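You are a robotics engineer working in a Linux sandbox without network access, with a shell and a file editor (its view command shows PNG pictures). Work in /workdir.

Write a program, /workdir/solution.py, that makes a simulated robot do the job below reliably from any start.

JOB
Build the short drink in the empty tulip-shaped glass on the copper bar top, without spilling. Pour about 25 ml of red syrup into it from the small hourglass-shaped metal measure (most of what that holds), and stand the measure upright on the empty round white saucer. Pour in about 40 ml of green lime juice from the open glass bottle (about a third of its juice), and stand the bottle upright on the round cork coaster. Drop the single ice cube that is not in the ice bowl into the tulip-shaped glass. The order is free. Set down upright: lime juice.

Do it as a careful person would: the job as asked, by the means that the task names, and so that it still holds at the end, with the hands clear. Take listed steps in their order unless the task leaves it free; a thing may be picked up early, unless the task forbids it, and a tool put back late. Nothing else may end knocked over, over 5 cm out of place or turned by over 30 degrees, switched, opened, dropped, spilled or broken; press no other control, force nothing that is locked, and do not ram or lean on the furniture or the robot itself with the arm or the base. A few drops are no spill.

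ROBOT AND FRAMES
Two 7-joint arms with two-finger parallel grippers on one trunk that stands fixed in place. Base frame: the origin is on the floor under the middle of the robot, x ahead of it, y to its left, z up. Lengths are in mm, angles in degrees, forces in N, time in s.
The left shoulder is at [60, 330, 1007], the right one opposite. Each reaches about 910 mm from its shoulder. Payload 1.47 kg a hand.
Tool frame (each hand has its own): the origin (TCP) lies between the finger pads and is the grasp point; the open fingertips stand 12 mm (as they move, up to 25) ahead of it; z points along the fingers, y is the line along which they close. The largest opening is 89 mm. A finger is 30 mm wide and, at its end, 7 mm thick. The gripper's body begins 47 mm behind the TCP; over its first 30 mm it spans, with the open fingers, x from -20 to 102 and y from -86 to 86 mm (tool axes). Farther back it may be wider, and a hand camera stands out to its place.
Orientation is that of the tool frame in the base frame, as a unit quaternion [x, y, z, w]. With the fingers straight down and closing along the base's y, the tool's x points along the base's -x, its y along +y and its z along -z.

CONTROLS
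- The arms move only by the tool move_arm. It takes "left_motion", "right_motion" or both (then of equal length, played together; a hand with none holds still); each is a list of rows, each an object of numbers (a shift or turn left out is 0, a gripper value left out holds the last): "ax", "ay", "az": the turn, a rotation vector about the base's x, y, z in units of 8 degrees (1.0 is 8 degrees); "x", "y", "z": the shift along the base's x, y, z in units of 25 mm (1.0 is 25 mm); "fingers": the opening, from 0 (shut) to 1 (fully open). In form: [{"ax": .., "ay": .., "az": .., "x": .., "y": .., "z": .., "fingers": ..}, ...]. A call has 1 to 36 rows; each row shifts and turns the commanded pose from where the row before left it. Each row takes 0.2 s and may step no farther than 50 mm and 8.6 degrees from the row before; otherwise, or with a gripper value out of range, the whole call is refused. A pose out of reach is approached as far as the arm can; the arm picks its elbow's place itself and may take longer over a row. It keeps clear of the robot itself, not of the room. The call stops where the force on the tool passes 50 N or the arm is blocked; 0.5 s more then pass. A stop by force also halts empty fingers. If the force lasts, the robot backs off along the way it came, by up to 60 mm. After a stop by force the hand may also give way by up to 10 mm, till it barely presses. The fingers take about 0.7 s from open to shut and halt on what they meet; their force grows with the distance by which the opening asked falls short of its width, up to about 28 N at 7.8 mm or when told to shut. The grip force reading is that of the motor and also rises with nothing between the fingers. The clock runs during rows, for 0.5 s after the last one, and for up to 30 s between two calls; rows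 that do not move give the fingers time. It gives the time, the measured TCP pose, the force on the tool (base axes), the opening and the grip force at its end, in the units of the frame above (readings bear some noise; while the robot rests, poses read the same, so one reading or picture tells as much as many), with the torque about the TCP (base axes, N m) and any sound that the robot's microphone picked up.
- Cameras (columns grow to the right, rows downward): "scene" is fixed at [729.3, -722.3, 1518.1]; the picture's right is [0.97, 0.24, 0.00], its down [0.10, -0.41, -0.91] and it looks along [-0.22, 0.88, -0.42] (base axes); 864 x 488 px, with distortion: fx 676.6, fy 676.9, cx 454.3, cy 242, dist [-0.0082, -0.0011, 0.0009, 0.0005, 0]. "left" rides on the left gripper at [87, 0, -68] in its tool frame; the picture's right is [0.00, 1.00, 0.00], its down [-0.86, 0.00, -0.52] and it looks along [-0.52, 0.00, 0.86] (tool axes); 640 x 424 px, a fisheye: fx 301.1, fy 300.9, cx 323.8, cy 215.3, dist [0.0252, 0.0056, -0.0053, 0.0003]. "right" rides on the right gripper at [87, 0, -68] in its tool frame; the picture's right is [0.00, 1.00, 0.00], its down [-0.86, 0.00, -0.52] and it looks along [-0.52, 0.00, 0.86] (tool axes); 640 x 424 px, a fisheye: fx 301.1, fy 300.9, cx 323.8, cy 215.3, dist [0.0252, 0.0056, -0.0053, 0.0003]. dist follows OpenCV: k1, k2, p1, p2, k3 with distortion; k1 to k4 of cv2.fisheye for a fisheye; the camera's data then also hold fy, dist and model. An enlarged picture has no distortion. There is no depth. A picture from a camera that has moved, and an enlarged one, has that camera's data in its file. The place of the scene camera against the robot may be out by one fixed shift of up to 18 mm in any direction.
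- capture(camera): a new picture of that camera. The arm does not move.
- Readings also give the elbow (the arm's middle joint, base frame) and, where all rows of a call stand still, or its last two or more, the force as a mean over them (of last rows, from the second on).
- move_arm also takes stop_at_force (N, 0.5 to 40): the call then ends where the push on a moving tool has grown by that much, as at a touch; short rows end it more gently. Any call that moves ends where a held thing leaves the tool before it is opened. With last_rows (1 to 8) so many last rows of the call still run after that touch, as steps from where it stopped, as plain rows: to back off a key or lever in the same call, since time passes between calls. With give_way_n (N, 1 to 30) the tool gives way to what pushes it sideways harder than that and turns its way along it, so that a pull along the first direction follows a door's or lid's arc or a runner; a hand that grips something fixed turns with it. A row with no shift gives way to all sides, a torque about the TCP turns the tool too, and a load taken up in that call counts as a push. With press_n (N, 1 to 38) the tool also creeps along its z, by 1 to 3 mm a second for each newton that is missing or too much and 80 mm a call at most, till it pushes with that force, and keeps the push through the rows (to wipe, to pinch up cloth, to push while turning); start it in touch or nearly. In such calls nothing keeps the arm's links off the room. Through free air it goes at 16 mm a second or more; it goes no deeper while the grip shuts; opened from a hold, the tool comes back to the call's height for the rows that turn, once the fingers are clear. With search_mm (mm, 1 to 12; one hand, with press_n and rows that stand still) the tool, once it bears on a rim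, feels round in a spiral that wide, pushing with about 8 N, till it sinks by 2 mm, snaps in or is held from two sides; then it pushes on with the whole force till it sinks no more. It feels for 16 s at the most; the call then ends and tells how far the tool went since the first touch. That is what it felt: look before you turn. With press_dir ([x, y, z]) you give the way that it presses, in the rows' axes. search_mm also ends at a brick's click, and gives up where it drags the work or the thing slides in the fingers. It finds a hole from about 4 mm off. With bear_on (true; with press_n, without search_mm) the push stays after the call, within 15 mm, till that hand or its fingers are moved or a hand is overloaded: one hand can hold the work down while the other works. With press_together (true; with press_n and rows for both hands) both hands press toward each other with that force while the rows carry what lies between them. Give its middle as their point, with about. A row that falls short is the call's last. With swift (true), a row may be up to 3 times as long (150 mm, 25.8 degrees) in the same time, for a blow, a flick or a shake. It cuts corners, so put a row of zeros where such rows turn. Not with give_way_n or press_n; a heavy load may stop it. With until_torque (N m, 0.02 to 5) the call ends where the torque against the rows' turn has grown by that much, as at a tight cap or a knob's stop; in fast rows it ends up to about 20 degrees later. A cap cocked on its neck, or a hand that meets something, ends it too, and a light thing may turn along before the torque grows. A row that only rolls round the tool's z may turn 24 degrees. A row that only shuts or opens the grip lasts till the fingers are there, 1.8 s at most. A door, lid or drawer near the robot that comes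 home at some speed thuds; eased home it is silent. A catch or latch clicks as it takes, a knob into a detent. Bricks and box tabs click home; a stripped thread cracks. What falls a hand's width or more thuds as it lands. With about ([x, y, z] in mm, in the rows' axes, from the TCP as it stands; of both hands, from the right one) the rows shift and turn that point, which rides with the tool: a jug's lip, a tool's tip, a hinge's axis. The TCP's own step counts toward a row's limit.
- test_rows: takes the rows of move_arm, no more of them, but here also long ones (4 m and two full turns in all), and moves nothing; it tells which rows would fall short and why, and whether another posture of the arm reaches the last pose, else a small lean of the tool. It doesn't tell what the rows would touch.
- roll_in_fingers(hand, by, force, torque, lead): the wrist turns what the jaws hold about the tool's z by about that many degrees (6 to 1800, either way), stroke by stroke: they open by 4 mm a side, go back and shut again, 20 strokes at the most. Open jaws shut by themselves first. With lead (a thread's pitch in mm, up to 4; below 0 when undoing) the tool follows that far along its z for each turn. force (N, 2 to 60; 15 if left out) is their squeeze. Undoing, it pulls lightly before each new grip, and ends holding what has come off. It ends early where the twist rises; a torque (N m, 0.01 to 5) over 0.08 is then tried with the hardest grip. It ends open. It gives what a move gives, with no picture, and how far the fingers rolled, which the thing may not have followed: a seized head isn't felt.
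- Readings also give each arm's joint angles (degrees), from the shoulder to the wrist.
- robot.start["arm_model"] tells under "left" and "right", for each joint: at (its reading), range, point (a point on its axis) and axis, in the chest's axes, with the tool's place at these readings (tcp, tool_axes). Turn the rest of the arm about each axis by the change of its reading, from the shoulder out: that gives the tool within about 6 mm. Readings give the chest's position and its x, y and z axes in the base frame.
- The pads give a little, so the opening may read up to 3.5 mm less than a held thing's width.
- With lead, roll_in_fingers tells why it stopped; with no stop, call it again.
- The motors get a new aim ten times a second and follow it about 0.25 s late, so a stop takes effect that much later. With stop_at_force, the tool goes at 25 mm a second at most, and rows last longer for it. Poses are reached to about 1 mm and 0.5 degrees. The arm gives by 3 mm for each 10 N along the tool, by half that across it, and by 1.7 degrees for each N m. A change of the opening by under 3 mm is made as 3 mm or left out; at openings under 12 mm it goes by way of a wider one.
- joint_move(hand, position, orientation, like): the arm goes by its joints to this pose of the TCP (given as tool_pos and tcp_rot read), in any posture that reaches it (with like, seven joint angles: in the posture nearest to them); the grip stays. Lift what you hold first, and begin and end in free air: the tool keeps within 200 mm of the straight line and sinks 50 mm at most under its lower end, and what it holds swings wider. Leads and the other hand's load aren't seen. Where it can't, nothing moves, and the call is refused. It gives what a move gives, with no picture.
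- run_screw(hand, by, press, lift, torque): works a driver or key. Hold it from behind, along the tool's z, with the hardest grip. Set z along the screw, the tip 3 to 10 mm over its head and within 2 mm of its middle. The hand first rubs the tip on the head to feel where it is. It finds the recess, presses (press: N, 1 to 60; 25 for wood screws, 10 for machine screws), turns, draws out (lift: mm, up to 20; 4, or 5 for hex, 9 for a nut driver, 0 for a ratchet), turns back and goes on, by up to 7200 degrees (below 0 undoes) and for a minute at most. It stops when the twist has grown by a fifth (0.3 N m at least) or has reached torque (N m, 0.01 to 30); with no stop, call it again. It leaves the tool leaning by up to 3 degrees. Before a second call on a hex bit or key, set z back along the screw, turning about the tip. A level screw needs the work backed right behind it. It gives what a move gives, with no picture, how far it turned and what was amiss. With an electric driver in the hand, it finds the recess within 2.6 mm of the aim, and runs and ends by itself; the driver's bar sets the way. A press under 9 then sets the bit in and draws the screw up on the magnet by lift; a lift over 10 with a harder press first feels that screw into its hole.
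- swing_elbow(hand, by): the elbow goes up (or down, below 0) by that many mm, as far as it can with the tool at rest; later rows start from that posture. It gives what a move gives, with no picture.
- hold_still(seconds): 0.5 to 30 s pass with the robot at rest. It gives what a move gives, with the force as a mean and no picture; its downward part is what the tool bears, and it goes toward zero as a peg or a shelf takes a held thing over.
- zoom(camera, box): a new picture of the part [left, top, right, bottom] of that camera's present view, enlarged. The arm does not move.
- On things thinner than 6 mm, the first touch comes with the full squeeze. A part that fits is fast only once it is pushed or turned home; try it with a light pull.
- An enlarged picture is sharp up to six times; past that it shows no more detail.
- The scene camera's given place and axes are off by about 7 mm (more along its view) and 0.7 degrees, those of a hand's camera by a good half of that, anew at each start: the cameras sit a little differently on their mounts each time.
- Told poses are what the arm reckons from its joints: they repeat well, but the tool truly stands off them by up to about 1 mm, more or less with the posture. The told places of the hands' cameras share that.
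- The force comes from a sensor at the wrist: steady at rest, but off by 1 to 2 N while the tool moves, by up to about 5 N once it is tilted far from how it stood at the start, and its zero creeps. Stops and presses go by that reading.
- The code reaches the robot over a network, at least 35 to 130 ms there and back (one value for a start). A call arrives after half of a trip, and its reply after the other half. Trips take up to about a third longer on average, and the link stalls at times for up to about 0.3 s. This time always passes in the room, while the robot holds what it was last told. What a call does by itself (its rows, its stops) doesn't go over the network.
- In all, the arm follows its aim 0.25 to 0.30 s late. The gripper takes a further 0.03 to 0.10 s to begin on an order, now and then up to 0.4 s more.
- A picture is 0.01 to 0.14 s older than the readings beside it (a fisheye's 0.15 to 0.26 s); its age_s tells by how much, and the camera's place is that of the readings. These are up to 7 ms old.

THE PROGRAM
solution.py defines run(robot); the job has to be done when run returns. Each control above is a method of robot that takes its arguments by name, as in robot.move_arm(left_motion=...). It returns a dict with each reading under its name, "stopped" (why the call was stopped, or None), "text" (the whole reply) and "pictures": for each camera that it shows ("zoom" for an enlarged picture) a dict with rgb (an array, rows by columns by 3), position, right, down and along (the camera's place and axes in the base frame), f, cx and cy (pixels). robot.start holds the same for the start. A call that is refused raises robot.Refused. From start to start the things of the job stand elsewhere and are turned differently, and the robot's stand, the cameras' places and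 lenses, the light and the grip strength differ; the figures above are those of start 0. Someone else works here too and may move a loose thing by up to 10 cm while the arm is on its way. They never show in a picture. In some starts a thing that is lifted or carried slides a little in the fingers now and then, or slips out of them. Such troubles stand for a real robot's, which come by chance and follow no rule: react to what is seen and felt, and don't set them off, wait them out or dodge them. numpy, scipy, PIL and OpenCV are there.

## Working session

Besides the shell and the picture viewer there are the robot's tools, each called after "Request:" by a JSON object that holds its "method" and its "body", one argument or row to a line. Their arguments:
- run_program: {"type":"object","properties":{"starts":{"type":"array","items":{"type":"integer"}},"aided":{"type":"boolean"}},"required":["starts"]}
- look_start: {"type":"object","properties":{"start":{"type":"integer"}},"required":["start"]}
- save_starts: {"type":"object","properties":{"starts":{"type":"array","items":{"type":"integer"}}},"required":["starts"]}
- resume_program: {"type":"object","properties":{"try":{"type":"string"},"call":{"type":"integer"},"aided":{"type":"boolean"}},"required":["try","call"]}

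Start 0 reads:
clock: 0.0
left_tool_pos: [321.4, 223.8, 1280.1]
left_tcp_rot: [0.0, 1.0, 0.0, 0.0]
left_wrist_force: [0.0, 0.0, 0.0]
left_moment: [0.0, 0.0, 0.0]
left_grip_width: 88.9
left_gripper_force: 0.2
left_joint angles: [75.4, -28.0, -28.7, 83.3, -15.2, 120.7, -138.2]
left_elbow: [59.9, 430.0, 1287.0]
right_tool_pos: [315.3, -58.3, 1260.1]
right_tcp_rot: [0.0, 1.0, 0.0, 0.0]
right_wrist_force: [0.0, 0.0, 0.0]
right_moment: [0.0, 0.0, 0.0]
right_grip_width: 88.9
right_gripper_force: 0.2
right_joint angles: [41.9, -8.3, 4.1, 75.8, 0.6, 112.4, -133.8]
right_elbow: [65.1, -320.8, 1304.0]
chest position: [-0.1, 0.1, 1007.2]
chest axes: [[1.0, 0.0, 0.0], [0.0, 1.0, 0.0], [0.0, 0.0, 1.0]]
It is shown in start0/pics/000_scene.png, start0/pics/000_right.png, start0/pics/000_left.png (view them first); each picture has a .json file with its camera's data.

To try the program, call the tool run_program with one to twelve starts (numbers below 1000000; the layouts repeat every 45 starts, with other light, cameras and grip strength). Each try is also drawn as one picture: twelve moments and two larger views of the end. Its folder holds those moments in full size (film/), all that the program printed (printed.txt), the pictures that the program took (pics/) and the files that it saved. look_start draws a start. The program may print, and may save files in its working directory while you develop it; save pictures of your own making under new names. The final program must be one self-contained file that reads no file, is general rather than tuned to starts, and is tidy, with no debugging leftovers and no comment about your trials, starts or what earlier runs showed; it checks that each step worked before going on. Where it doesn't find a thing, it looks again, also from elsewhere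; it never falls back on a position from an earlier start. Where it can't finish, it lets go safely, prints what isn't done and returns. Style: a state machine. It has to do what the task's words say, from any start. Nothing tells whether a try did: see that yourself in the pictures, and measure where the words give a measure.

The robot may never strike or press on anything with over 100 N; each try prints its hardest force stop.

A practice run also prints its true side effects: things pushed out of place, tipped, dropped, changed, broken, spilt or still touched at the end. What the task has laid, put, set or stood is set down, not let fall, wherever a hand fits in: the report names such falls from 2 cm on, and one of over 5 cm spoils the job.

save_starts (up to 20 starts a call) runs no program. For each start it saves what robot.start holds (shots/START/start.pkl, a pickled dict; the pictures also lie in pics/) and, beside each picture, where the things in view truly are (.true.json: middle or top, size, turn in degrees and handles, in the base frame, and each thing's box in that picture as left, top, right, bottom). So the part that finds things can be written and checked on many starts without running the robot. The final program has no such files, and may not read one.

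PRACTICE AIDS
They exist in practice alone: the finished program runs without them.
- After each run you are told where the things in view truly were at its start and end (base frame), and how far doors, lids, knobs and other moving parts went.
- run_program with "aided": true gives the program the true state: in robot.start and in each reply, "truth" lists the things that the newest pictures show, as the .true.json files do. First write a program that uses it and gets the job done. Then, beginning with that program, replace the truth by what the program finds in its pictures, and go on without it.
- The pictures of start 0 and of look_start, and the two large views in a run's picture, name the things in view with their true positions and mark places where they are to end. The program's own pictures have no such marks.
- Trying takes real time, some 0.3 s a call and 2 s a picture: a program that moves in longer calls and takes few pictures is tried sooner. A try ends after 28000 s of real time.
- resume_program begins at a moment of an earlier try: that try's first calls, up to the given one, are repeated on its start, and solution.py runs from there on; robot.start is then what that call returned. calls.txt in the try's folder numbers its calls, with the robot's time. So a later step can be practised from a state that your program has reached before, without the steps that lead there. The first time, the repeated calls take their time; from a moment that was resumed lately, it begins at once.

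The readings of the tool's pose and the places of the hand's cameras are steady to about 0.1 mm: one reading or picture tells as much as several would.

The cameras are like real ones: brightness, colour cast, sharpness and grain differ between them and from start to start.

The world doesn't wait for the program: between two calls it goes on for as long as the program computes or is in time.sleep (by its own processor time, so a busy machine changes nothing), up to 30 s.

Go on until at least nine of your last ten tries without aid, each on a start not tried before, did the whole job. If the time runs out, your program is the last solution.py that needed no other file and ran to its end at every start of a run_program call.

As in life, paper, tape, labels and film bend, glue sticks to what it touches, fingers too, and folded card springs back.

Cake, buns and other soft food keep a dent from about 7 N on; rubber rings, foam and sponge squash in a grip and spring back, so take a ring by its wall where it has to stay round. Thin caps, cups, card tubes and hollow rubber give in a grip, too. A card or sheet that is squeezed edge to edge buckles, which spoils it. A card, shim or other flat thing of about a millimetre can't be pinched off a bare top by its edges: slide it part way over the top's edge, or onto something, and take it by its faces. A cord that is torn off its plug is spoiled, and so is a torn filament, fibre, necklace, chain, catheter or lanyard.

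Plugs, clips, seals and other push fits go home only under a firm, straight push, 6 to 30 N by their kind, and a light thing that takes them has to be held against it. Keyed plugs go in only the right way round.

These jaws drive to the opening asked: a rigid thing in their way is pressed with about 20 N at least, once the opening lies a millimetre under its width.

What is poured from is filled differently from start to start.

```bash
cd /workdir; ls -laR . | head -50; for f in start0/pics/*.json; do echo $f; cat $f; echo; done; nproc; free -g; python3 -c "import cv2, scipy, numpy, sys; print(cv2.__version__, scipy.__version__, numpy.__version__, sys.version)"
```

```text
.:
total 16
drwxr-xr-x  4 agent agent 4096 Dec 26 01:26 .
drwxr-xr-x 22 root  root  4096 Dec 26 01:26 ..
drwxr-xr-x  2 agent agent 4096 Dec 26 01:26 pics
drwxr-xr-x  3 agent agent 4096 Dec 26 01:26 start0

./pics:
total 8
drwxr-xr-x 2 agent agent 4096 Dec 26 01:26 .
drwxr-xr-x 4 agent agent 4096 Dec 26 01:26 ..

./start0:
total 12
drwxr-xr-x 3 agent agent 4096 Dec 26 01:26 .
drwxr-xr-x 4 agent agent 4096 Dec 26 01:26 ..
drwxr-xr-x 2 agent agent 4096 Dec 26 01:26 pics

./start0/pics:
total 1500
drwxr-xr-x 2 agent agent   4096 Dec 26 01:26 .
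drwxr-xr-x 3 agent agent   4096 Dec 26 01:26 ..
-rw-r--r-- 1 agent agent    270 Jan  1  1970 000_left.json
-rw-r--r-- 1 agent agent 440948 Jan  1  1970 000_left.png
-rw-r--r-- 1 agent agent    265 Jan  1  1970 000_right.json
-rw-r--r-- 1 agent agent 410115 Jan  1  1970 000_right.png
-rw-r--r-- 1 agent agent    275 Jan  1  1970 000_scene.json
-rw-r--r-- 1 agent agent 656482 Jan  1  1970 000_scene.png
start0/pics/000_left.json
{"position": [234.1, 223.6, 1347.5], "right": [-0.0012, 1.0, -0.0003], "down": [0.8551, 0.0011, 0.5184], "along": [0.5184, 0.0005, -0.8551], "f": 301.1, "cx": 323.8, "cy": 215.3, "fy": 300.9, "dist": [0.0252, 0.0056, -0.0053, 0.0003], "model": "fisheye", "age_s": 0.153}
start0/pics/000_right.json
{"position": [227.9, -57.7, 1327.0], "right": [-0.0003, 1.0, -0.0], "down": [0.8555, 0.0002, 0.518], "along": [0.518, 0.0001, -0.8555], "f": 301.1, "cx": 323.8, "cy": 215.3, "fy": 300.9, "dist": [0.0252, 0.0056, -0.0053, 0.0003], "model": "fisheye", "age_s": 0.229}
start0/pics/000_scene.json
{"position": [729.3, -722.3, 1518.1], "right": [0.9705, 0.2413, 0.0], "down": [0.1007, -0.4051, -0.9087], "along": [-0.2192, 0.8819, -0.4174], "f": 676.6, "cx": 454.3, "cy": 242.0, "fy": 676.9, "dist": [-0.0082, -0.0011, 0.0009, 0.0005, 0], "model": "radial", "age_s": 0.038}
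2
               total        used        free      shared  buff/cache   available
Mem:               3           0           3           0           0           3
Swap:              0           0           0
4.12.0 1.16.1 2.3.5 3.13.15 (main, Aug  5 2026, 12:25:43) [GCC 15.3.0]
```

View /workdir/start0/pics/000_scene.png

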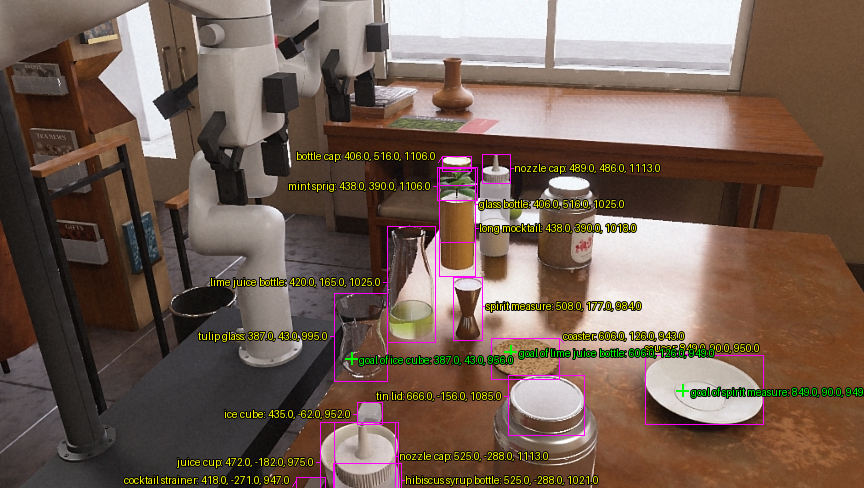

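View /workdir/start0/pics/000_right.png

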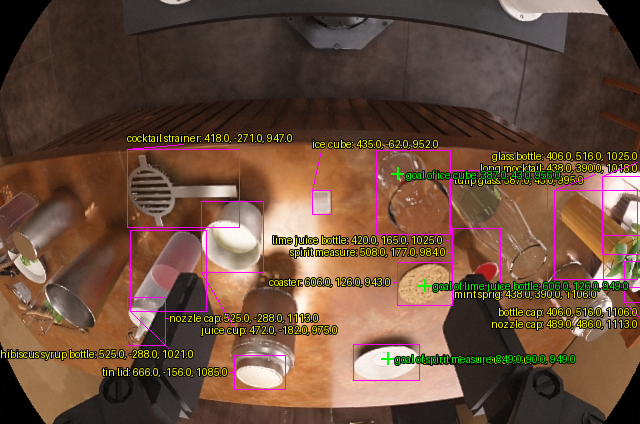

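View /workdir/start0/pics/000_left.png

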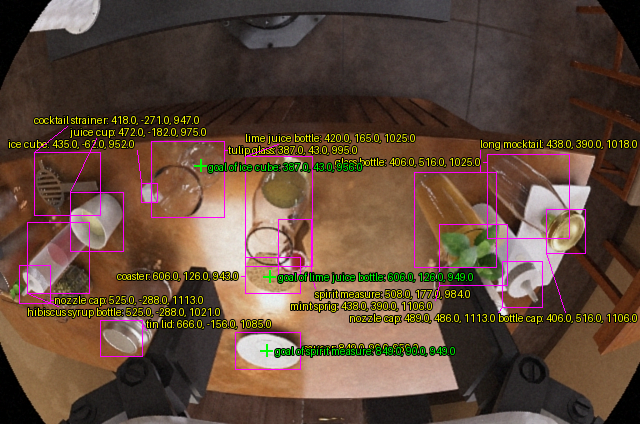

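Request:
{"method": "save_starts", "body": {
  "starts": [0,1,2,3,4,5,6,7,8,9,10,11,12,13,14,15,16,17,18,19]
}}

```text
shots/0: start.pkl, pics/000_scene.true.json, pics/000_right.true.json, pics/000_left.true.json
shots/1: start.pkl, pics/000_scene.true.json, pics/000_right.true.json, pics/000_left.true.json
shots/2: start.pkl, pics/000_scene.true.json, pics/000_right.true.json, pics/000_left.true.json
shots/3: start.pkl, pics/000_scene.true.json, pics/000_right.true.json, pics/000_left.true.json
shots/4: start.pkl, pics/000_scene.true.json, pics/000_right.true.json, pics/000_left.true.json
shots/5: start.pkl, pics/000_scene.true.json, pics/000_right.true.json, pics/000_left.true.json
shots/6: start.pkl, pics/000_scene.true.json, pics/000_right.true.json, pics/000_left.true.json
shots/7: start.pkl, pics/000_scene.true.json, pics/000_right.true.json, pics/000_left.true.json
shots/8: start.pkl, pics/000_scene.true.json, pics/000_right.true.json, pics/000_left.true.json
shots/9: start.pkl, pics/000_scene.true.json, pics/000_right.true.json, pics/000_left.true.json
shots/10: start.pkl, pics/000_scene.true.json, pics/000_right.true.json, pics/000_left.true.json
shots/11: start.pkl, pics/000_scene.true.json, pics/000_right.true.json, pics/000_left.true.json
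shots/12: start.pkl, pics/000_scene.true.json, pics/000_right.true.json, pics/000_left.true.json
shots/13: start.pkl, pics/000_scene.true.json, pics/000_right.true.json, pics/000_left.true.json
shots/14: start.pkl, pics/000_scene.true.json, pics/000_right.true.json, pics/000_left.true.json
shots/15: start.pkl, pics/000_scene.true.json, pics/000_right.true.json, pics/000_left.true.json
shots/16: start.pkl, pics/000_scene.true.json, pics/000_right.true.json, pics/000_left.true.json
shots/17: start.pkl, pics/000_scene.true.json, pics/000_right.true.json, pics/000_left.true.json
shots/18: start.pkl, pics/000_scene.true.json, pics/000_right.true.json, pics/000_left.true.json
shots/19: start.pkl, pics/000_scene.true.json, pics/000_right.true.json, pics/000_left.true.json
```

```bash
cd /workdir; ls -la shots/0 shots/0/pics; cat shots/0/pics/000_scene.true.json; echo; python3 -c "
import pickle
d=pickle.load(open('shots/0/start.pkl','rb'))
for k,v in d.items():
    if k=='pictures':
        for c,p in v.items():
            print(c,{a:(b if a!='rgb' else b.shape) for a,b in p.items()})
    else: print(k,':',v)
"; pip list 2>/dev/null; which gcc g++ cc
```

```text
shots/0:
total 2844
drwxr-xr-x  3 agent agent    4096 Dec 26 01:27 .
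drwxr-xr-x 22 agent agent    4096 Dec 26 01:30 ..
drwxr-xr-x  2 agent agent    4096 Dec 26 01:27 pics
-rw-r--r--  1 agent agent 2898016 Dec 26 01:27 start.pkl

shots/0/pics:
total 1500
drwxr-xr-x 2 agent agent   4096 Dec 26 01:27 .
drwxr-xr-x 3 agent agent   4096 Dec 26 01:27 ..
-rw-r--r-- 1 agent agent    270 Jan  1  1970 000_left.json
-rw-r--r-- 1 agent agent 441830 Jan  1  1970 000_left.png
-rw-r--r-- 1 agent agent   2777 Jan  1  1970 000_left.true.json
-rw-r--r-- 1 agent agent    265 Jan  1  1970 000_right.json
-rw-r--r-- 1 agent agent 399306 Jan  1  1970 000_right.png
-rw-r--r-- 1 agent agent   2783 Jan  1  1970 000_right.true.json
-rw-r--r-- 1 agent agent    275 Jan  1  1970 000_scene.json
-rw-r--r-- 1 agent agent 659263 Jan  1  1970 000_scene.png
-rw-r--r-- 1 agent agent   2783 Jan  1  1970 000_scene.true.json
{"time_s": 0.0, "things": [{"name": "spirit measure", "centre": [508.0, 177.0, 984.0], "size": [44.0, 42.0, 88.0], "yaw": 177.0, "tilt": 0, "foot_top_z": [940.0, 1028.0], "box": [453, 277, 482, 340]}, {"name": "tulip glass", "centre": [387.0, 43.0, 995.0], "size": [70.0, 70.0, 110.0], "yaw": -2.0, "tilt": 0, "foot_top_z": [940.0, 1050.0], "box": [334, 293, 387, 381]}, {"name": "saucer", "centre": [849.0, 90.0, 950.0], "size": [150.0, 148.0, 20.0], "yaw": -63.0, "tilt": 0, "foot_top_z": [940.0, 960.0], "box": [645, 355, 763, 424]}, {"name": "lime juice bottle", "centre": [420.0, 165.0, 1025.0], "size": [71.0, 71.0, 169.0], "yaw": -62.0, "tilt": 0, "foot_top_z": [940.0, 1109.0], "box": [387, 226, 435, 342]}, {"name": "coaster", "centre": [606.0, 126.0, 943.0], "size": [100.0, 100.0, 6.0], "yaw": -75.0, "tilt": 0, "foot_top_z": [940.0, 946.0], "box": [491, 338, 559, 379]}, {"name": "ice cube", "centre": [435.0, -62.0, 952.0], "size": [26.0, 26.0, 25.0], "yaw":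 4.0, "tilt": 0, "foot_top_z": [940.0, 965.0], "box": [357, 402, 382, 424]}, {"name": "mint sprig", "centre": [438.0, 390.0, 1106.0], "size": [101.0, 91.0, 58.0], "yaw": 64.0, "tilt": 2, "foot_top_z": [1074.0, 1137.0], "box": [437, 167, 477, 200]}, {"name": "long mocktail", "centre": [438.0, 390.0, 1018.0], "size": [63.0, 63.0, 156.0], "yaw": 90.0, "tilt": 0, "foot_top_z": [940.0, 1096.0], "box": [439, 185, 475, 276]}, {"name": "nozzle cap", "centre": [525.0, -288.0, 1113.0], "size": [51.0, 50.0, 46.0], "yaw": 90.0, "tilt": 0, "foot_top_z": [1090.0, 1136.0], "box": [334, 422, 395, 489]}, {"name": "bottle cap", "centre": [406.0, 516.0, 1106.0], "size": [59.0, 57.0, 12.0], "yaw": 100.0, "tilt": 0, "foot_top_z": [1100.0, 1112.0], "box": [442, 156, 471, 171]}, {"name": "juice cup", "centre": [472.0, -182.0, 975.0], "size": [83.0, 83.0, 70.0], "yaw": 90.0, "tilt": 0, "foot_top_z": [940.0, 1010.0], "box": [320, 422, 398, 501]}, {"name": "nozzle cap", "centre": [489.0, 486.0, 1113.0], "size": [51.0, 50.0, 46.0], "yaw": 90.0, "tilt": 0, "foot_top_z": [1090.0, 1136.0], "box": [482, 154, 510, 183]}, {"name": "hibiscus syrup bottle", "centre": [525.0, -288.0, 1021.0], "size": [58.0, 58.0, 163.0], "yaw": 90.0, "tilt": 0, "foot_top_z": [940.0, 1103.0], "box": [333, 463, 401, 501]}, {"name": "tin lid", "centre": [666.0, -156.0, 1085.0], "size": [78.0, 76.0, 16.0], "yaw": 118.0, "tilt": 0, "foot_top_z": [1077.0, 1094.0], "box": [508, 375, 584, 435]}, {"name": "cocktail strainer", "centre": [418.0, -271.0, 947.0], "size": [183.0, 120.0, 14.0], "yaw": 90.0, "tilt": 0, "foot_top_z": [940.0, 954.0], "box": [296, 477, 325, 501]}, {"name": "glass bottle", "centre": [406.0, 516.0, 1025.0], "size": [71.0, 71.0, 169.0], "yaw": 100.0, "tilt": 0, "foot_top_z": [940.0, 1109.0], "box": [439, 168, 475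, 242]}]}
stopped : None
text : clock: 0.0
left_tool_pos: [321.4, 223.8, 1280.1]
left_tcp_rot: [0.0, 1.0, 0.0, 0.0]
left_wrist_force: [0.0, 0.0, 0.0]
left_moment: [0.0, 0.0, 0.0]
left_grip_width: 88.9
left_gripper_force: 0.2
left_joint angles: [75.4, -28.0, -28.7, 83.3, -15.2, 120.7, -138.2]
left_elbow: [59.9, 430.0, 1287.0]
right_tool_pos: [315.3, -58.3, 1260.1]
right_tcp_rot: [0.0, 1.0, 0.0, 0.0]
right_wrist_force: [0.0, 0.0, 0.0]
right_moment: [0.0, 0.0, 0.0]
right_grip_width: 88.9
right_gripper_force: 0.2
right_joint angles: [41.9, -8.3, 4.1, 75.8, 0.6, 112.4, -133.8]
right_elbow: [65.1, -320.8, 1304.0]
chest position: [-0.1, 0.1, 1007.2]
chest axes: [[1.0, 0.0, 0.0], [0.0, 1.0, 0.0], [0.0, 0.0, 1.0]]
clock : 0.0
left_tool_pos : [321.4, 223.8, 1280.1]
left_tcp_rot : [0.0, 1.0, 0.0, 0.0]
left_wrist_force : [0.0, 0.0, 0.0]
left_moment : [0.0, 0.0, 0.0]
left_grip_width : 88.9
left_gripper_force : 0.2
left_joint angles : [75.4, -28.0, -28.7, 83.3, -15.2, 120.7, -138.2]
left_elbow : [59.9, 430.0, 1287.0]
right_tool_pos : [315.3, -58.3, 1260.1]
right_tcp_rot : [0.0, 1.0, 0.0, 0.0]
right_wrist_force : [0.0, 0.0, 0.0]
right_moment : [0.0, 0.0, 0.0]
right_grip_width : 88.9
right_gripper_force : 0.2
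right_joint angles : [41.9, -8.3, 4.1, 75.8, 0.6, 112.4, -133.8]
right_elbow : [65.1, -320.8, 1304.0]
chest position : [-0.1, 0.1, 1007.2]
chest axes : [[1.0, 0.0, 0.0], [0.0, 1.0, 0.0], [0.0, 0.0, 1.0]]
scene {'position': array([ 729.3, -722.3, 1518.1]), 'right': array([0.9705, 0.2413, 0.    ]), 'down': array([ 0.1007, -0.4051, -0.9087]), 'along': array([-0.2192,  0.8819, -0.4174]), 'f': 676.6, 'cx': 454.3, 'cy': 242.0, 'fy': 676.9, 'dist': array([-0.0082, -0.0011,  0.0009,  0.0005,  0.    ]), 'model': 'radial', 'age_s': 0.038, 'rgb': (488, 864, 3)}
right {'position': array([ 227.9,  -57.7, 1327. ]), 'right': array([-3.e-04,  1.e+00, -0.e+00]), 'down': array([8.555e-01, 2.000e-04, 5.180e-01]), 'along': array([ 5.180e-01,  1.000e-04, -8.555e-01]), 'f': 301.1, 'cx': 323.8, 'cy': 215.3, 'fy': 300.9, 'dist': array([ 0.0252,  0.0056, -0.0053,  0.0003]), 'model': 'fisheye', 'age_s': 0.229, 'rgb': (424, 640, 3)}
left {'position': array([ 234.1,  223.6, 1347.5]), 'right': array([-1.2e-03,  1.0e+00, -3.0e-04]), 'down': array([0.8551, 0.0011, 0.5184]), 'along': array([ 5.184e-01,  5.000e-04, -8.551e-01]), 'f': 301.1, 'cx': 323.8, 'cy': 215.3, 'fy': 300.9, 'dist': array([ 0.0252,  0.0056, -0.0053,  0.0003]), 'model': 'fisheye', 'age_s': 0.153, 'rgb': (424, 640, 3)}
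arm_model : {'left': {'at': [75.43, -27.98, -28.66, 83.31, -15.2, 120.73, -138.22], 'range': [[-175.0, 175.0], [-116.0, 118.0], [-175.0, 175.0], [-3.0, 181.0], [-175.0, 175.0], [-95.0, 178.0], [-175.0, 175.0]], 'point': [[60.0, 330.0, 0.0], [60.0, 330.0, 0.0], [25.4, 463.0, 258.8], [60.0, 430.0, 280.4], [264.5, 274.7, 519.9], [264.5, 274.7, 519.9], [321.3, 224.0, 423.0]], 'axis': [[0.0, 0.0, -1.0], [0.9678, 0.2516, 0.0], [0.118, -0.4541, -0.8831], [0.7427, 0.6307, -0.225], [-0.6409, 0.5722, -0.5117], [0.6658, 0.7461, 0.0003], [-0.0008, 0.0003, 1.0]], 'slides': [False, False, False, False, False, False, False], 'tcp': [321.4, 224.0, 273.2], 'tool_axes': [[-1.0, -0.0006, -0.0008], [-0.0006, 1.0, -0.0003], [0.0008, -0.0003, -1.0]]}, 'right': {'at': [41.89, -8.28, 4.14, 75.81, 0.63, 112.44, -133.77], 'range': [[-175.0, 175.0], [-116.0, 118.0], [-175.0, 175.0], [-3.0, 181.0], [-175.0, 175.0], [-95.0, 178.0], [-175.0, 175.0]], 'point': [[60.0, -330.0, 0.0], [60.0, -330.0, 0.0], [28.6, -358.2, 289.9], [64.6, -320.7, 297.5], [262.5, -112.9, 499.9], [262.5, -112.9, 499.9], [315.1, -58.0, 402.9]], 'axis': [[0.0, 0.0, 1.0], [-0.6677, 0.7444, 0.0], [-0.1072, -0.0961, 0.9896], [-0.7191, 0.6948, -0.0104], [0.6393, 0.6674, 0.3819], [-0.7221, 0.6918, -0.0003], [0.0003, -0.0001, -1.0]], 'slides': [False, False, False, False, False, False, False], 'tcp': [315.2, -58.1, 253.1], 'tool_axes': [[-1.0, 0.0, -0.0003], [0.0, 1.0, -0.0001], [0.0003, -0.0001, -1.0]]}}which: no gcc in (/usr/local/sbin:/usr/local/bin:/usr/sbin:/usr/bin:/sbin:/bin)
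which: no g++ in (/usr/local/sbin:/usr/local/bin:/usr/sbin:/usr/bin:/sbin:/bin)
which: no cc in (/usr/local/sbin:/usr/local/bin:/usr/sbin:/usr/bin:/sbin:/bin)
```

Request:
{"method": "save_starts", "body": {
  "starts": [20,21,22,23,24,25,26,27,28,29,30,31,32,33,34,35,36,37,38,39]
}}

```text
shots/20: start.pkl, pics/000_scene.true.json, pics/000_right.true.json, pics/000_left.true.json
shots/21: start.pkl, pics/000_scene.true.json, pics/000_right.true.json, pics/000_left.true.json
shots/22: start.pkl, pics/000_scene.true.json, pics/000_right.true.json, pics/000_left.true.json
shots/23: start.pkl, pics/000_scene.true.json, pics/000_right.true.json, pics/000_left.true.json
shots/24: start.pkl, pics/000_scene.true.json, pics/000_right.true.json, pics/000_left.true.json
shots/25: start.pkl, pics/000_scene.true.json, pics/000_right.true.json, pics/000_left.true.json
shots/26: start.pkl, pics/000_scene.true.json, pics/000_right.true.json, pics/000_left.true.json
shots/27: start.pkl, pics/000_scene.true.json, pics/000_right.true.json, pics/000_left.true.json
shots/28: start.pkl, pics/000_scene.true.json, pics/000_right.true.json, pics/000_left.true.json
shots/29: start.pkl, pics/000_scene.true.json, pics/000_right.true.json, pics/000_left.true.json
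shots/30: start.pkl, pics/000_scene.true.json, pics/000_right.true.json, pics/000_left.true.json
shots/31: start.pkl, pics/000_scene.true.json, pics/000_right.true.json, pics/000_left.true.json
shots/32: start.pkl, pics/000_scene.true.json, pics/000_right.true.json, pics/000_left.true.json
shots/33: start.pkl, pics/000_scene.true.json, pics/000_right.true.json, pics/000_left.true.json
shots/34: start.pkl, pics/000_scene.true.json, pics/000_right.true.json, pics/000_left.true.json
shots/35: start.pkl, pics/000_scene.true.json, pics/000_right.true.json, pics/000_left.true.json
shots/36: start.pkl, pics/000_scene.true.json, pics/000_right.true.json, pics/000_left.true.json
shots/37: start.pkl, pics/000_scene.true.json, pics/000_right.true.json, pics/000_left.true.json
shots/38: start.pkl, pics/000_scene.true.json, pics/000_right.true.json, pics/000_left.true.json
shots/39: start.pkl, pics/000_scene.true.json, pics/000_right.true.json, pics/000_left.true.json
```

Request:
{"method": "save_starts", "body": {
  "starts": [40,41,42,43,44,45,46,47,48,49]
}}

```text
shots/40: start.pkl, pics/000_scene.true.json, pics/000_right.true.json, pics/000_left.true.json
shots/41: start.pkl, pics/000_scene.true.json, pics/000_right.true.json, pics/000_left.true.json
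shots/42: start.pkl, pics/000_scene.true.json, pics/000_right.true.json, pics/000_left.true.json
shots/43: start.pkl, pics/000_scene.true.json, pics/000_right.true.json, pics/000_left.true.json
shots/44: start.pkl, pics/000_scene.true.json, pics/000_right.true.json, pics/000_left.true.json
shots/45: start.pkl, pics/000_scene.true.json, pics/000_right.true.json, pics/000_left.true.json
shots/46: start.pkl, pics/000_scene.true.json, pics/000_right.true.json, pics/000_left.true.json
shots/47: start.pkl, pics/000_scene.true.json, pics/000_right.true.json, pics/000_left.true.json
shots/48: start.pkl, pics/000_scene.true.json, pics/000_right.true.json, pics/000_left.true.json
shots/49: start.pkl, pics/000_scene.true.json, pics/000_right.true.json, pics/000_left.true.json
```

```bash
cd /workdir; mkdir -p dev view; cat > dev/lay.py <<'E'
import json,pickle,numpy as np,glob
def truth(s):
    T={}
    L=[]
    for c in ['scene','left','right']:
        for t in json.load(open(f'shots/{s}/pics/000_{c}.true.json'))['things']:
            k=(t['name'],tuple(t['centre']))
            if k not in T: T[k]=t; L.append(t); t['cams']=''
            T[k]['cams']+=c[0]
    return L
if __name__=='__main__':
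    main=['tulip glass','spirit measure','lime juice bottle','ice cube','coaster','saucer']
    names={}
    for s in range(50):
        L=truth(s)
        d=pickle.load(open(f'shots/{s}/start.pkl','rb'))
        print(s,end=' ')
        for m in main:
            t=[x for x in L if x['name']==m]
            if t: t=t[0]; print(m[:4],[int(v) for v in t['centre'][:2]],[int(v) for v in t['size'][::2]],end=' ')
            else: print(m[:4],'NONE',end=' ')
        print('z',L[0]['foot_top_z'][0])
        for t in L: names.setdefault(t['name'],[]).append((s,t))
    for n,v in names.items():
        c=np.array([t['centre'] for s,t in v]); z=np.array([t['size'] for s,t in v])
        print(n,len(v),c.min(0),c.max(0),z.min(0),z.max(0))
E
python3 dev/lay.py
```

```text
0 tuli [387, 43] [70, 110] spir [508, 177] [44, 88] lime [420, 165] [71, 169] ice  [435, -62] [26, 25] coas [606, 126] [100, 6] sauc [849, 90] [150, 20] z 940.0
1 tuli [492, -54] [70, 110] spir [456, 192] [44, 88] lime [563, 307] [71, 169] ice  [532, 47] [26, 25] coas [659, 160] [100, 6] sauc [869, 243] [150, 20] z 940.0
2 tuli [529, 145] [70, 110] spir [569, 267] [44, 88] lime [439, -7] [71, 169] ice  [430, 207] [26, 25] coas [689, 171] [100, 6] sauc [885, 213] [150, 20] z 940.0
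3 tuli [485, -100] [70, 110] spir [659, 311] [44, 88] lime [540, 119] [71, 169] ice  [383, 162] [26, 25] coas [673, 89] [100, 6] sauc [894, 10] [150, 20] z 940.0
4 tuli [428, -81] [70, 110] spir [535, -32] [44, 88] lime [410, 155] [71, 169] ice  [510, 246] [26, 25] coas [771, 3] [100, 6] sauc [774, 237] [150, 20] z 940.0
5 tuli [391, -484] [70, 110] spir [620, -82] [44, 88] lime [455, -184] [71, 169] ice  [527, -478] [26, 25] coas [679, -237] [100, 6] sauc [874, -120] [150, 20] z 940.0
6 tuli [472, -58] [70, 110] spir [630, 132] [44, 88] lime [502, 159] [71, 169] ice  [391, 105] [26, 25] coas [809, 39] [100, 6] sauc [796, 379] [150, 20] z 940.0
7 tuli [530, -128] [70, 110] spir [570, -37] [44, 88] lime [395, 166] [71, 169] ice  [413, -27] [26, 25] coas [781, -19] [100, 6] sauc [707, 249] [150, 20] z 940.0
8 tuli [403, 0] [70, 110] spir [668, 279] [44, 88] lime [471, 204] [71, 169] ice  [531, 61] [26, 25] coas [875, 45] [100, 6] sauc [835, 270] [150, 20] z 940.0
9 tuli [735, -1] [70, 110] spir [568, -54] [44, 88] lime [595, 191] [71, 169] ice  [537, -120] [26, 25] coas [871, -16] [100, 6] sauc [919, 179] [150, 20] z 940.0
10 tuli [417, 101] [70, 110] spir [608, 60] [44, 88] lime [562, 418] [71, 169] ice  [389, 318] [26, 25] coas [845, 94] [100, 6] sauc [792, 334] [150, 20] z 940.0
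11 tuli [524, 11] [70, 110] spir [511, 298] [44, 88] lime [597, 214] [71, 169] ice  [512, 185] [26, 25] coas [653, 50] [100, 6] sauc [883, 271] [150, 20] z 940.0
12 tuli [528, -23] [70, 110] spir [436, 208] [44, 88] lime [571, 303] [71, 169] ice  [468, 121] [26, 25] coas [782, -51] [100, 6] sauc [797, 153] [150, 20] z 940.0
13 tuli [497, 137] [70, 110] spir [471, 224] [44, 88] lime [558, 381] [71, 169] ice  [593, 238] [26, 25] coas [692, 178] [100, 6] sauc [904, 175] [150, 20] z 940.0
14 tuli [524, 82] [70, 110] spir [646, -30] [44, 88] lime [423, 232] [71, 169] ice  [382, -120] [26, 25] coas [847, 28] [100, 6] sauc [812, 188] [150, 20] z 940.0
15 tuli [559, 95] [70, 110] spir [612, 333] [44, 88] lime [403, 16] [71, 169] ice  [474, 114] [26, 25] coas [762, 26] [100, 6] sauc [756, 224] [150, 20] z 940.0
16 tuli [487, -58] [70, 110] spir [562, 211] [44, 88] lime [570, 314] [71, 169] ice  [567, 76] [26, 25] coas [663, 102] [100, 6] sauc [866, 36] [150, 20] z 940.0
17 tuli [744, -3] [70, 110] spir [569, 242] [44, 88] lime [590, 77] [71, 169] ice  [767, -87] [26, 25] coas [911, -55] [100, 6] sauc [758, 222] [150, 20] z 940.0
18 tuli [455, 48] [70, 110] spir [691, 17] [44, 88] lime [462, 170] [71, 169] ice  [401, -138] [26, 25] coas [840, -3] [100, 6] sauc [886, 225] [150, 20] z 940.0
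19 tuli [393, 20] [70, 110] spir [579, 361] [44, 88] lime [439, 234] [71, 169] ice  [577, 129] [26, 25] coas [708, 162] [100, 6] sauc [869, 358] [150, 20] z 940.0
20 tuli [409, -10] [70, 110] spir [726, 145] [44, 88] lime [635, 145] [71, 169] ice  [397, -116] [26, 25] coas [796, 44] [100, 6] sauc [898, 310] [150, 20] z 940.0
21 tuli [556, 251] [70, 110] spir [781, 357] [44, 88] lime [567, 509] [71, 169] ice  [436, 126] [26, 25] coas [889, 218] [100, 6] sauc [767, 502] [150, 20] z 940.0
22 tuli [578, 117] [70, 110] spir [690, 424] [44, 88] lime [440, 348] [71, 169] ice  [395, 155] [26, 25] coas [803, 86] [100, 6] sauc [867, 416] [150, 20] z 940.0
23 tuli [426, -358] [70, 110] spir [558, -188] [44, 88] lime [404, -187] [71, 169] ice  [465, -270] [26, 25] coas [667, -405] [100, 6] sauc [842, -203] [150, 20] z 940.0
24 tuli [543, 43] [70, 110] spir [502, 153] [44, 88] lime [409, 181] [71, 169] ice  [455, -73] [26, 25] coas [687, 148] [100, 6] sauc [879, 215] [150, 20] z 940.0
25 tuli [386, 108] [70, 110] spir [504, 185] [44, 88] lime [592, 348] [71, 169] ice  [491, 83] [26, 25] coas [798, 102] [100, 6] sauc [810, 344] [150, 20] z 940.0
26 tuli [628, -2] [70, 110] spir [542, 168] [44, 88] lime [412, -22] [71, 169] ice  [474, 88] [26, 25] coas [801, -41] [100, 6] sauc [822, 166] [150, 20] z 940.0
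27 tuli [544, 136] [70, 110] spir [726, 275] [44, 88] lime [433, -20] [71, 169] ice  [452, 108] [26, 25] coas [641, 4] [100, 6] sauc [860, 83] [150, 20] z 940.0
28 tuli [431, -18] [70, 110] spir [703, 310] [44, 88] lime [566, 317] [71, 169] ice  [501, -108] [26, 25] coas [583, 45] [100, 6] sauc [875, 149] [150, 20] z 940.0
29 tuli [457, -48] [70, 110] spir [382, 141] [44, 88] lime [518, 259] [71, 169] ice  [503, 103] [26, 25] coas [686, 10] [100, 6] sauc [715, 280] [150, 20] z 940.0
30 tuli [526, 117] [70, 110] spir [426, 130] [44, 88] lime [469, 219] [71, 169] ice  [415, -105] [26, 25] coas [867, -33] [100, 6] sauc [720, 226] [150, 20] z 940.0
31 tuli [554, -391] [70, 110] spir [629, -224] [44, 88] lime [565, -73] [71, 169] ice  [582, -150] [26, 25] coas [860, -366] [100, 6] sauc [806, -113] [150, 20] z 940.0
32 tuli [774, -52] [70, 110] spir [661, 313] [44, 88] lime [614, 119] [71, 169] ice  [536, 224] [26, 25] coas [736, 84] [100, 6] sauc [947, 213] [150, 20] z 940.0
33 tuli [385, -42] [70, 110] spir [687, 257] [44, 88] lime [603, 130] [71, 169] ice  [484, 141] [26, 25] coas [643, 16] [100, 6] sauc [832, 344] [150, 20] z 940.0
34 tuli [550, -255] [70, 110] spir [548, 80] [44, 88] lime [678, 56] [71, 169] ice  [580, -91] [26, 25] coas [808, -156] [100, 6] sauc [864, 78] [150, 20] z 940.0
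35 tuli [727, -77] [70, 110] spir [662, 215] [44, 88] lime [539, 109] [71, 169] ice  [571, -138] [26, 25] coas [692, 68] [100, 6] sauc [952, 175] [150, 20] z 940.0
36 tuli [539, 1] [70, 110] spir [581, 326] [44, 88] lime [429, 68] [71, 169] ice  [482, -65] [26, 25] coas [562, 189] [100, 6] sauc [808, 184] [150, 20] z 940.0
37 tuli [474, -16] [70, 110] spir [707, 145] [44, 88] lime [459, 205] [71, 169] ice  [422, 314] [26, 25] coas [600, 83] [100, 6] sauc [727, 335] [150, 20] z 940.0
38 tuli [554, 26] [70, 110] spir [500, 312] [44, 88] lime [435, 83] [71, 169] ice  [531, 227] [26, 25] coas [862, 80] [100, 6] sauc [857, 338] [150, 20] z 940.0
39 tuli [465, -8] [70, 110] spir [562, 125] [44, 88] lime [483, 264] [71, 169] ice  [424, 127] [26, 25] coas [810, 2] [100, 6] sauc [830, 259] [150, 20] z 940.0
40 tuli [555, 39] [70, 110] spir [752, 43] [44, 88] lime [409, -4] [71, 169] ice  [528, -52] [26, 25] coas [684, 199] [100, 6] sauc [922, 270] [150, 20] z 940.0
41 tuli [541, 46] [70, 110] spir [425, -29] [44, 88] lime [599, 348] [71, 169] ice  [473, 169] [26, 25] coas [824, -29] [100, 6] sauc [898, 150] [150, 20] z 940.0
42 tuli [388, -77] [70, 110] spir [724, 227] [44, 88] lime [583, 344] [71, 169] ice  [476, 39] [26, 25] coas [588, 215] [100, 6] sauc [863, 325] [150, 20] z 940.0
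43 tuli [501, -67] [70, 110] spir [620, 327] [44, 88] lime [549, 222] [71, 169] ice  [494, 44] [26, 25] coas [677, 3] [100, 6] sauc [850, 202] [150, 20] z 940.0
44 tuli [520, 117] [70, 110] spir [516, 224] [44, 88] lime [417, 221] [71, 169] ice  [515, -89] [26, 25] coas [841, 50] [100, 6] sauc [834, 357] [150, 20] z 940.0
45 tuli [387, 43] [70, 110] spir [508, 177] [44, 88] lime [420, 165] [71, 169] ice  [435, -62] [26, 25] coas [606, 126] [100, 6] sauc [849, 90] [150, 20] z 940.0
46 tuli [492, -54] [70, 110] spir [456, 192] [44, 88] lime [563, 307] [71, 169] ice  [532, 47] [26, 25] coas [659, 160] [100, 6] sauc [869, 243] [150, 20] z 940.0
47 tuli [529, 145] [70, 110] spir [569, 267] [44, 88] lime [439, -7] [71, 169] ice  [430, 207] [26, 25] coas [689, 171] [100, 6] sauc [885, 213] [150, 20] z 940.0
48 tuli [485, -100] [70, 110] spir [659, 311] [44, 88] lime [540, 119] [71, 169] ice  [383, 162] [26, 25] coas [673, 89] [100, 6] sauc [894, 10] [150, 20] z 940.0
49 tuli [428, -81] [70, 110] spir [535, -32] [44, 88] lime [410, 155] [71, 169] ice  [510, 246] [26, 25] coas [771, 3] [100, 6] sauc [774, 237] [150, 20] z 940.0
spirit measure 50 [ 382. -224.  984.] [781. 424. 984.] [44. 42. 88.] [44. 42. 88.]
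tulip glass 50 [ 385. -484.  995.] [774. 251. 995.] [ 70.  70. 110.] [ 70.  70. 110.]
saucer 50 [ 707. -203.  950.] [952. 502. 950.] [150. 148.  20.] [150. 148.  20.]
lime juice bottle 50 [ 395. -187. 1025.] [ 678.  509. 1025.] [ 71.  71. 169.] [ 71.  71. 169.]
coaster 50 [ 562. -405.  943.] [911. 218. 943.] [100. 100.   6.] [100. 100.   6.]
ice cube 50 [ 382. -478.  952.] [767. 318. 952.] [26. 26. 25.] [26. 26. 25.]
mint sprig 50 [ 438.  -10. 1106.] [ 588.  590. 1106.] [101.  91.  58.] [101.  91.  58.]
long mocktail 43 [ 438.  -10. 1018.] [ 588.  590. 1018.] [ 63.  63. 156.] [ 63.  63. 156.]
nozzle cap 90 [ 489. -488. 1113.] [ 675.  686. 1113.] [51. 50. 46.] [51. 50. 46.]
bottle cap 46 [ 406.  116. 1106.] [ 556.  716. 1106.] [59. 57. 12.] [59. 57. 12.]
juice cup 43 [ 472. -382.  975.] [622.  18. 975.] [83. 83. 70.] [83. 83. 70.]
hibiscus syrup bottle 42 [ 525. -338. 1021.] [ 675.  -88. 1021.] [ 58.  58. 163.] [ 58.  58. 163.]
tin lid 37 [ 627. -206. 1085.] [ 666.   85. 1085.] [78. 76. 16.] [78. 76. 16.]
cocktail strainer 38 [ 418. -321.  947.] [568. -71. 947.] [183. 120.  14.] [183. 120.  14.]
glass bottle 24 [ 406.  116. 1025.] [ 556.  516. 1025.] [ 71.  71. 169.] [ 71.  71. 169.]
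tea tin 20 [ 627. -156. 1015.] [ 666.   85. 1015.] [102. 102. 150.] [102. 102. 150.]
tea syrup bottle 20 [ 489.   86. 1021.] [ 589.  536. 1021.] [ 58.  58. 163.] [ 58.  58. 163.]
lime 4 [495. 241. 968.] [495. 591. 968.] [49. 49. 46.] [49. 49. 46.]
garnish plate 1 [531. 243. 951.] [531. 243. 951.] [149. 244.  22.] [149. 244.  22.]
shaker tin 5 [ 515. -420. 1027.] [ 515. -220. 1027.] [ 93.  93. 175.] [ 93.  93. 175.]
shaker top 2 [ 450. -535. 1004.] [ 450. -485. 1004.] [ 86.  86. 128.] [ 86.  86. 128.]
cardamom jar 1 [ 665. -375. 1000.] [ 665. -375. 1000.] [ 82.  82. 120.] [ 82.  82. 120.]
ginger slice 1 [583. 215. 947.] [583. 215. 947.] [39. 23.  3.] [39. 23.  3.]
```

```bash
cd /workdir; cat > dev/mont.py <<'E'
import sys,cv2,numpy as np
def mont(files,cols,out,scale=1.0,labels=None):
    ims=[cv2.imread(f) if isinstance(f,str) else f for f in files]
    h=max(i.shape[0] for i in ims); w=max(i.shape[1] for i in ims)
    rows=(len(ims)+cols-1)//cols
    M=np.zeros((rows*h,cols*w,3),np.uint8)
    for k,i in enumerate(ims):
        r,c=divmod(k,cols); M[r*h:r*h+i.shape[0],c*w:c*w+i.shape[1]]=i
        if labels: cv2.putText(M,str(labels[k]),(c*w+5,r*h+20),0,0.6,(0,255,255),2)
    if scale!=1: M=cv2.resize(M,None,fx=scale,fy=scale,interpolation=cv2.INTER_AREA if scale<1 else cv2.INTER_CUBIC)
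    cv2.imwrite(out,M)
if __name__=='__main__':
    mont(sys.argv[4:],int(sys.argv[1]),sys.argv[3],float(sys.argv[2]))
E
python3 - <<'E'
import sys; sys.path.insert(0,'dev')
from mont import mont
S=[0,1,5,9,21,34]
mont([f'shots/{s}/pics/000_scene.png' for s in S],2,'view/a.png',1,S)
mont([f'shots/{s}/pics/000_{c}.png' for s in S[:3] for c in ['right','left']],2,'view/b.png',1.2)
E
```

```text
(no output)
```

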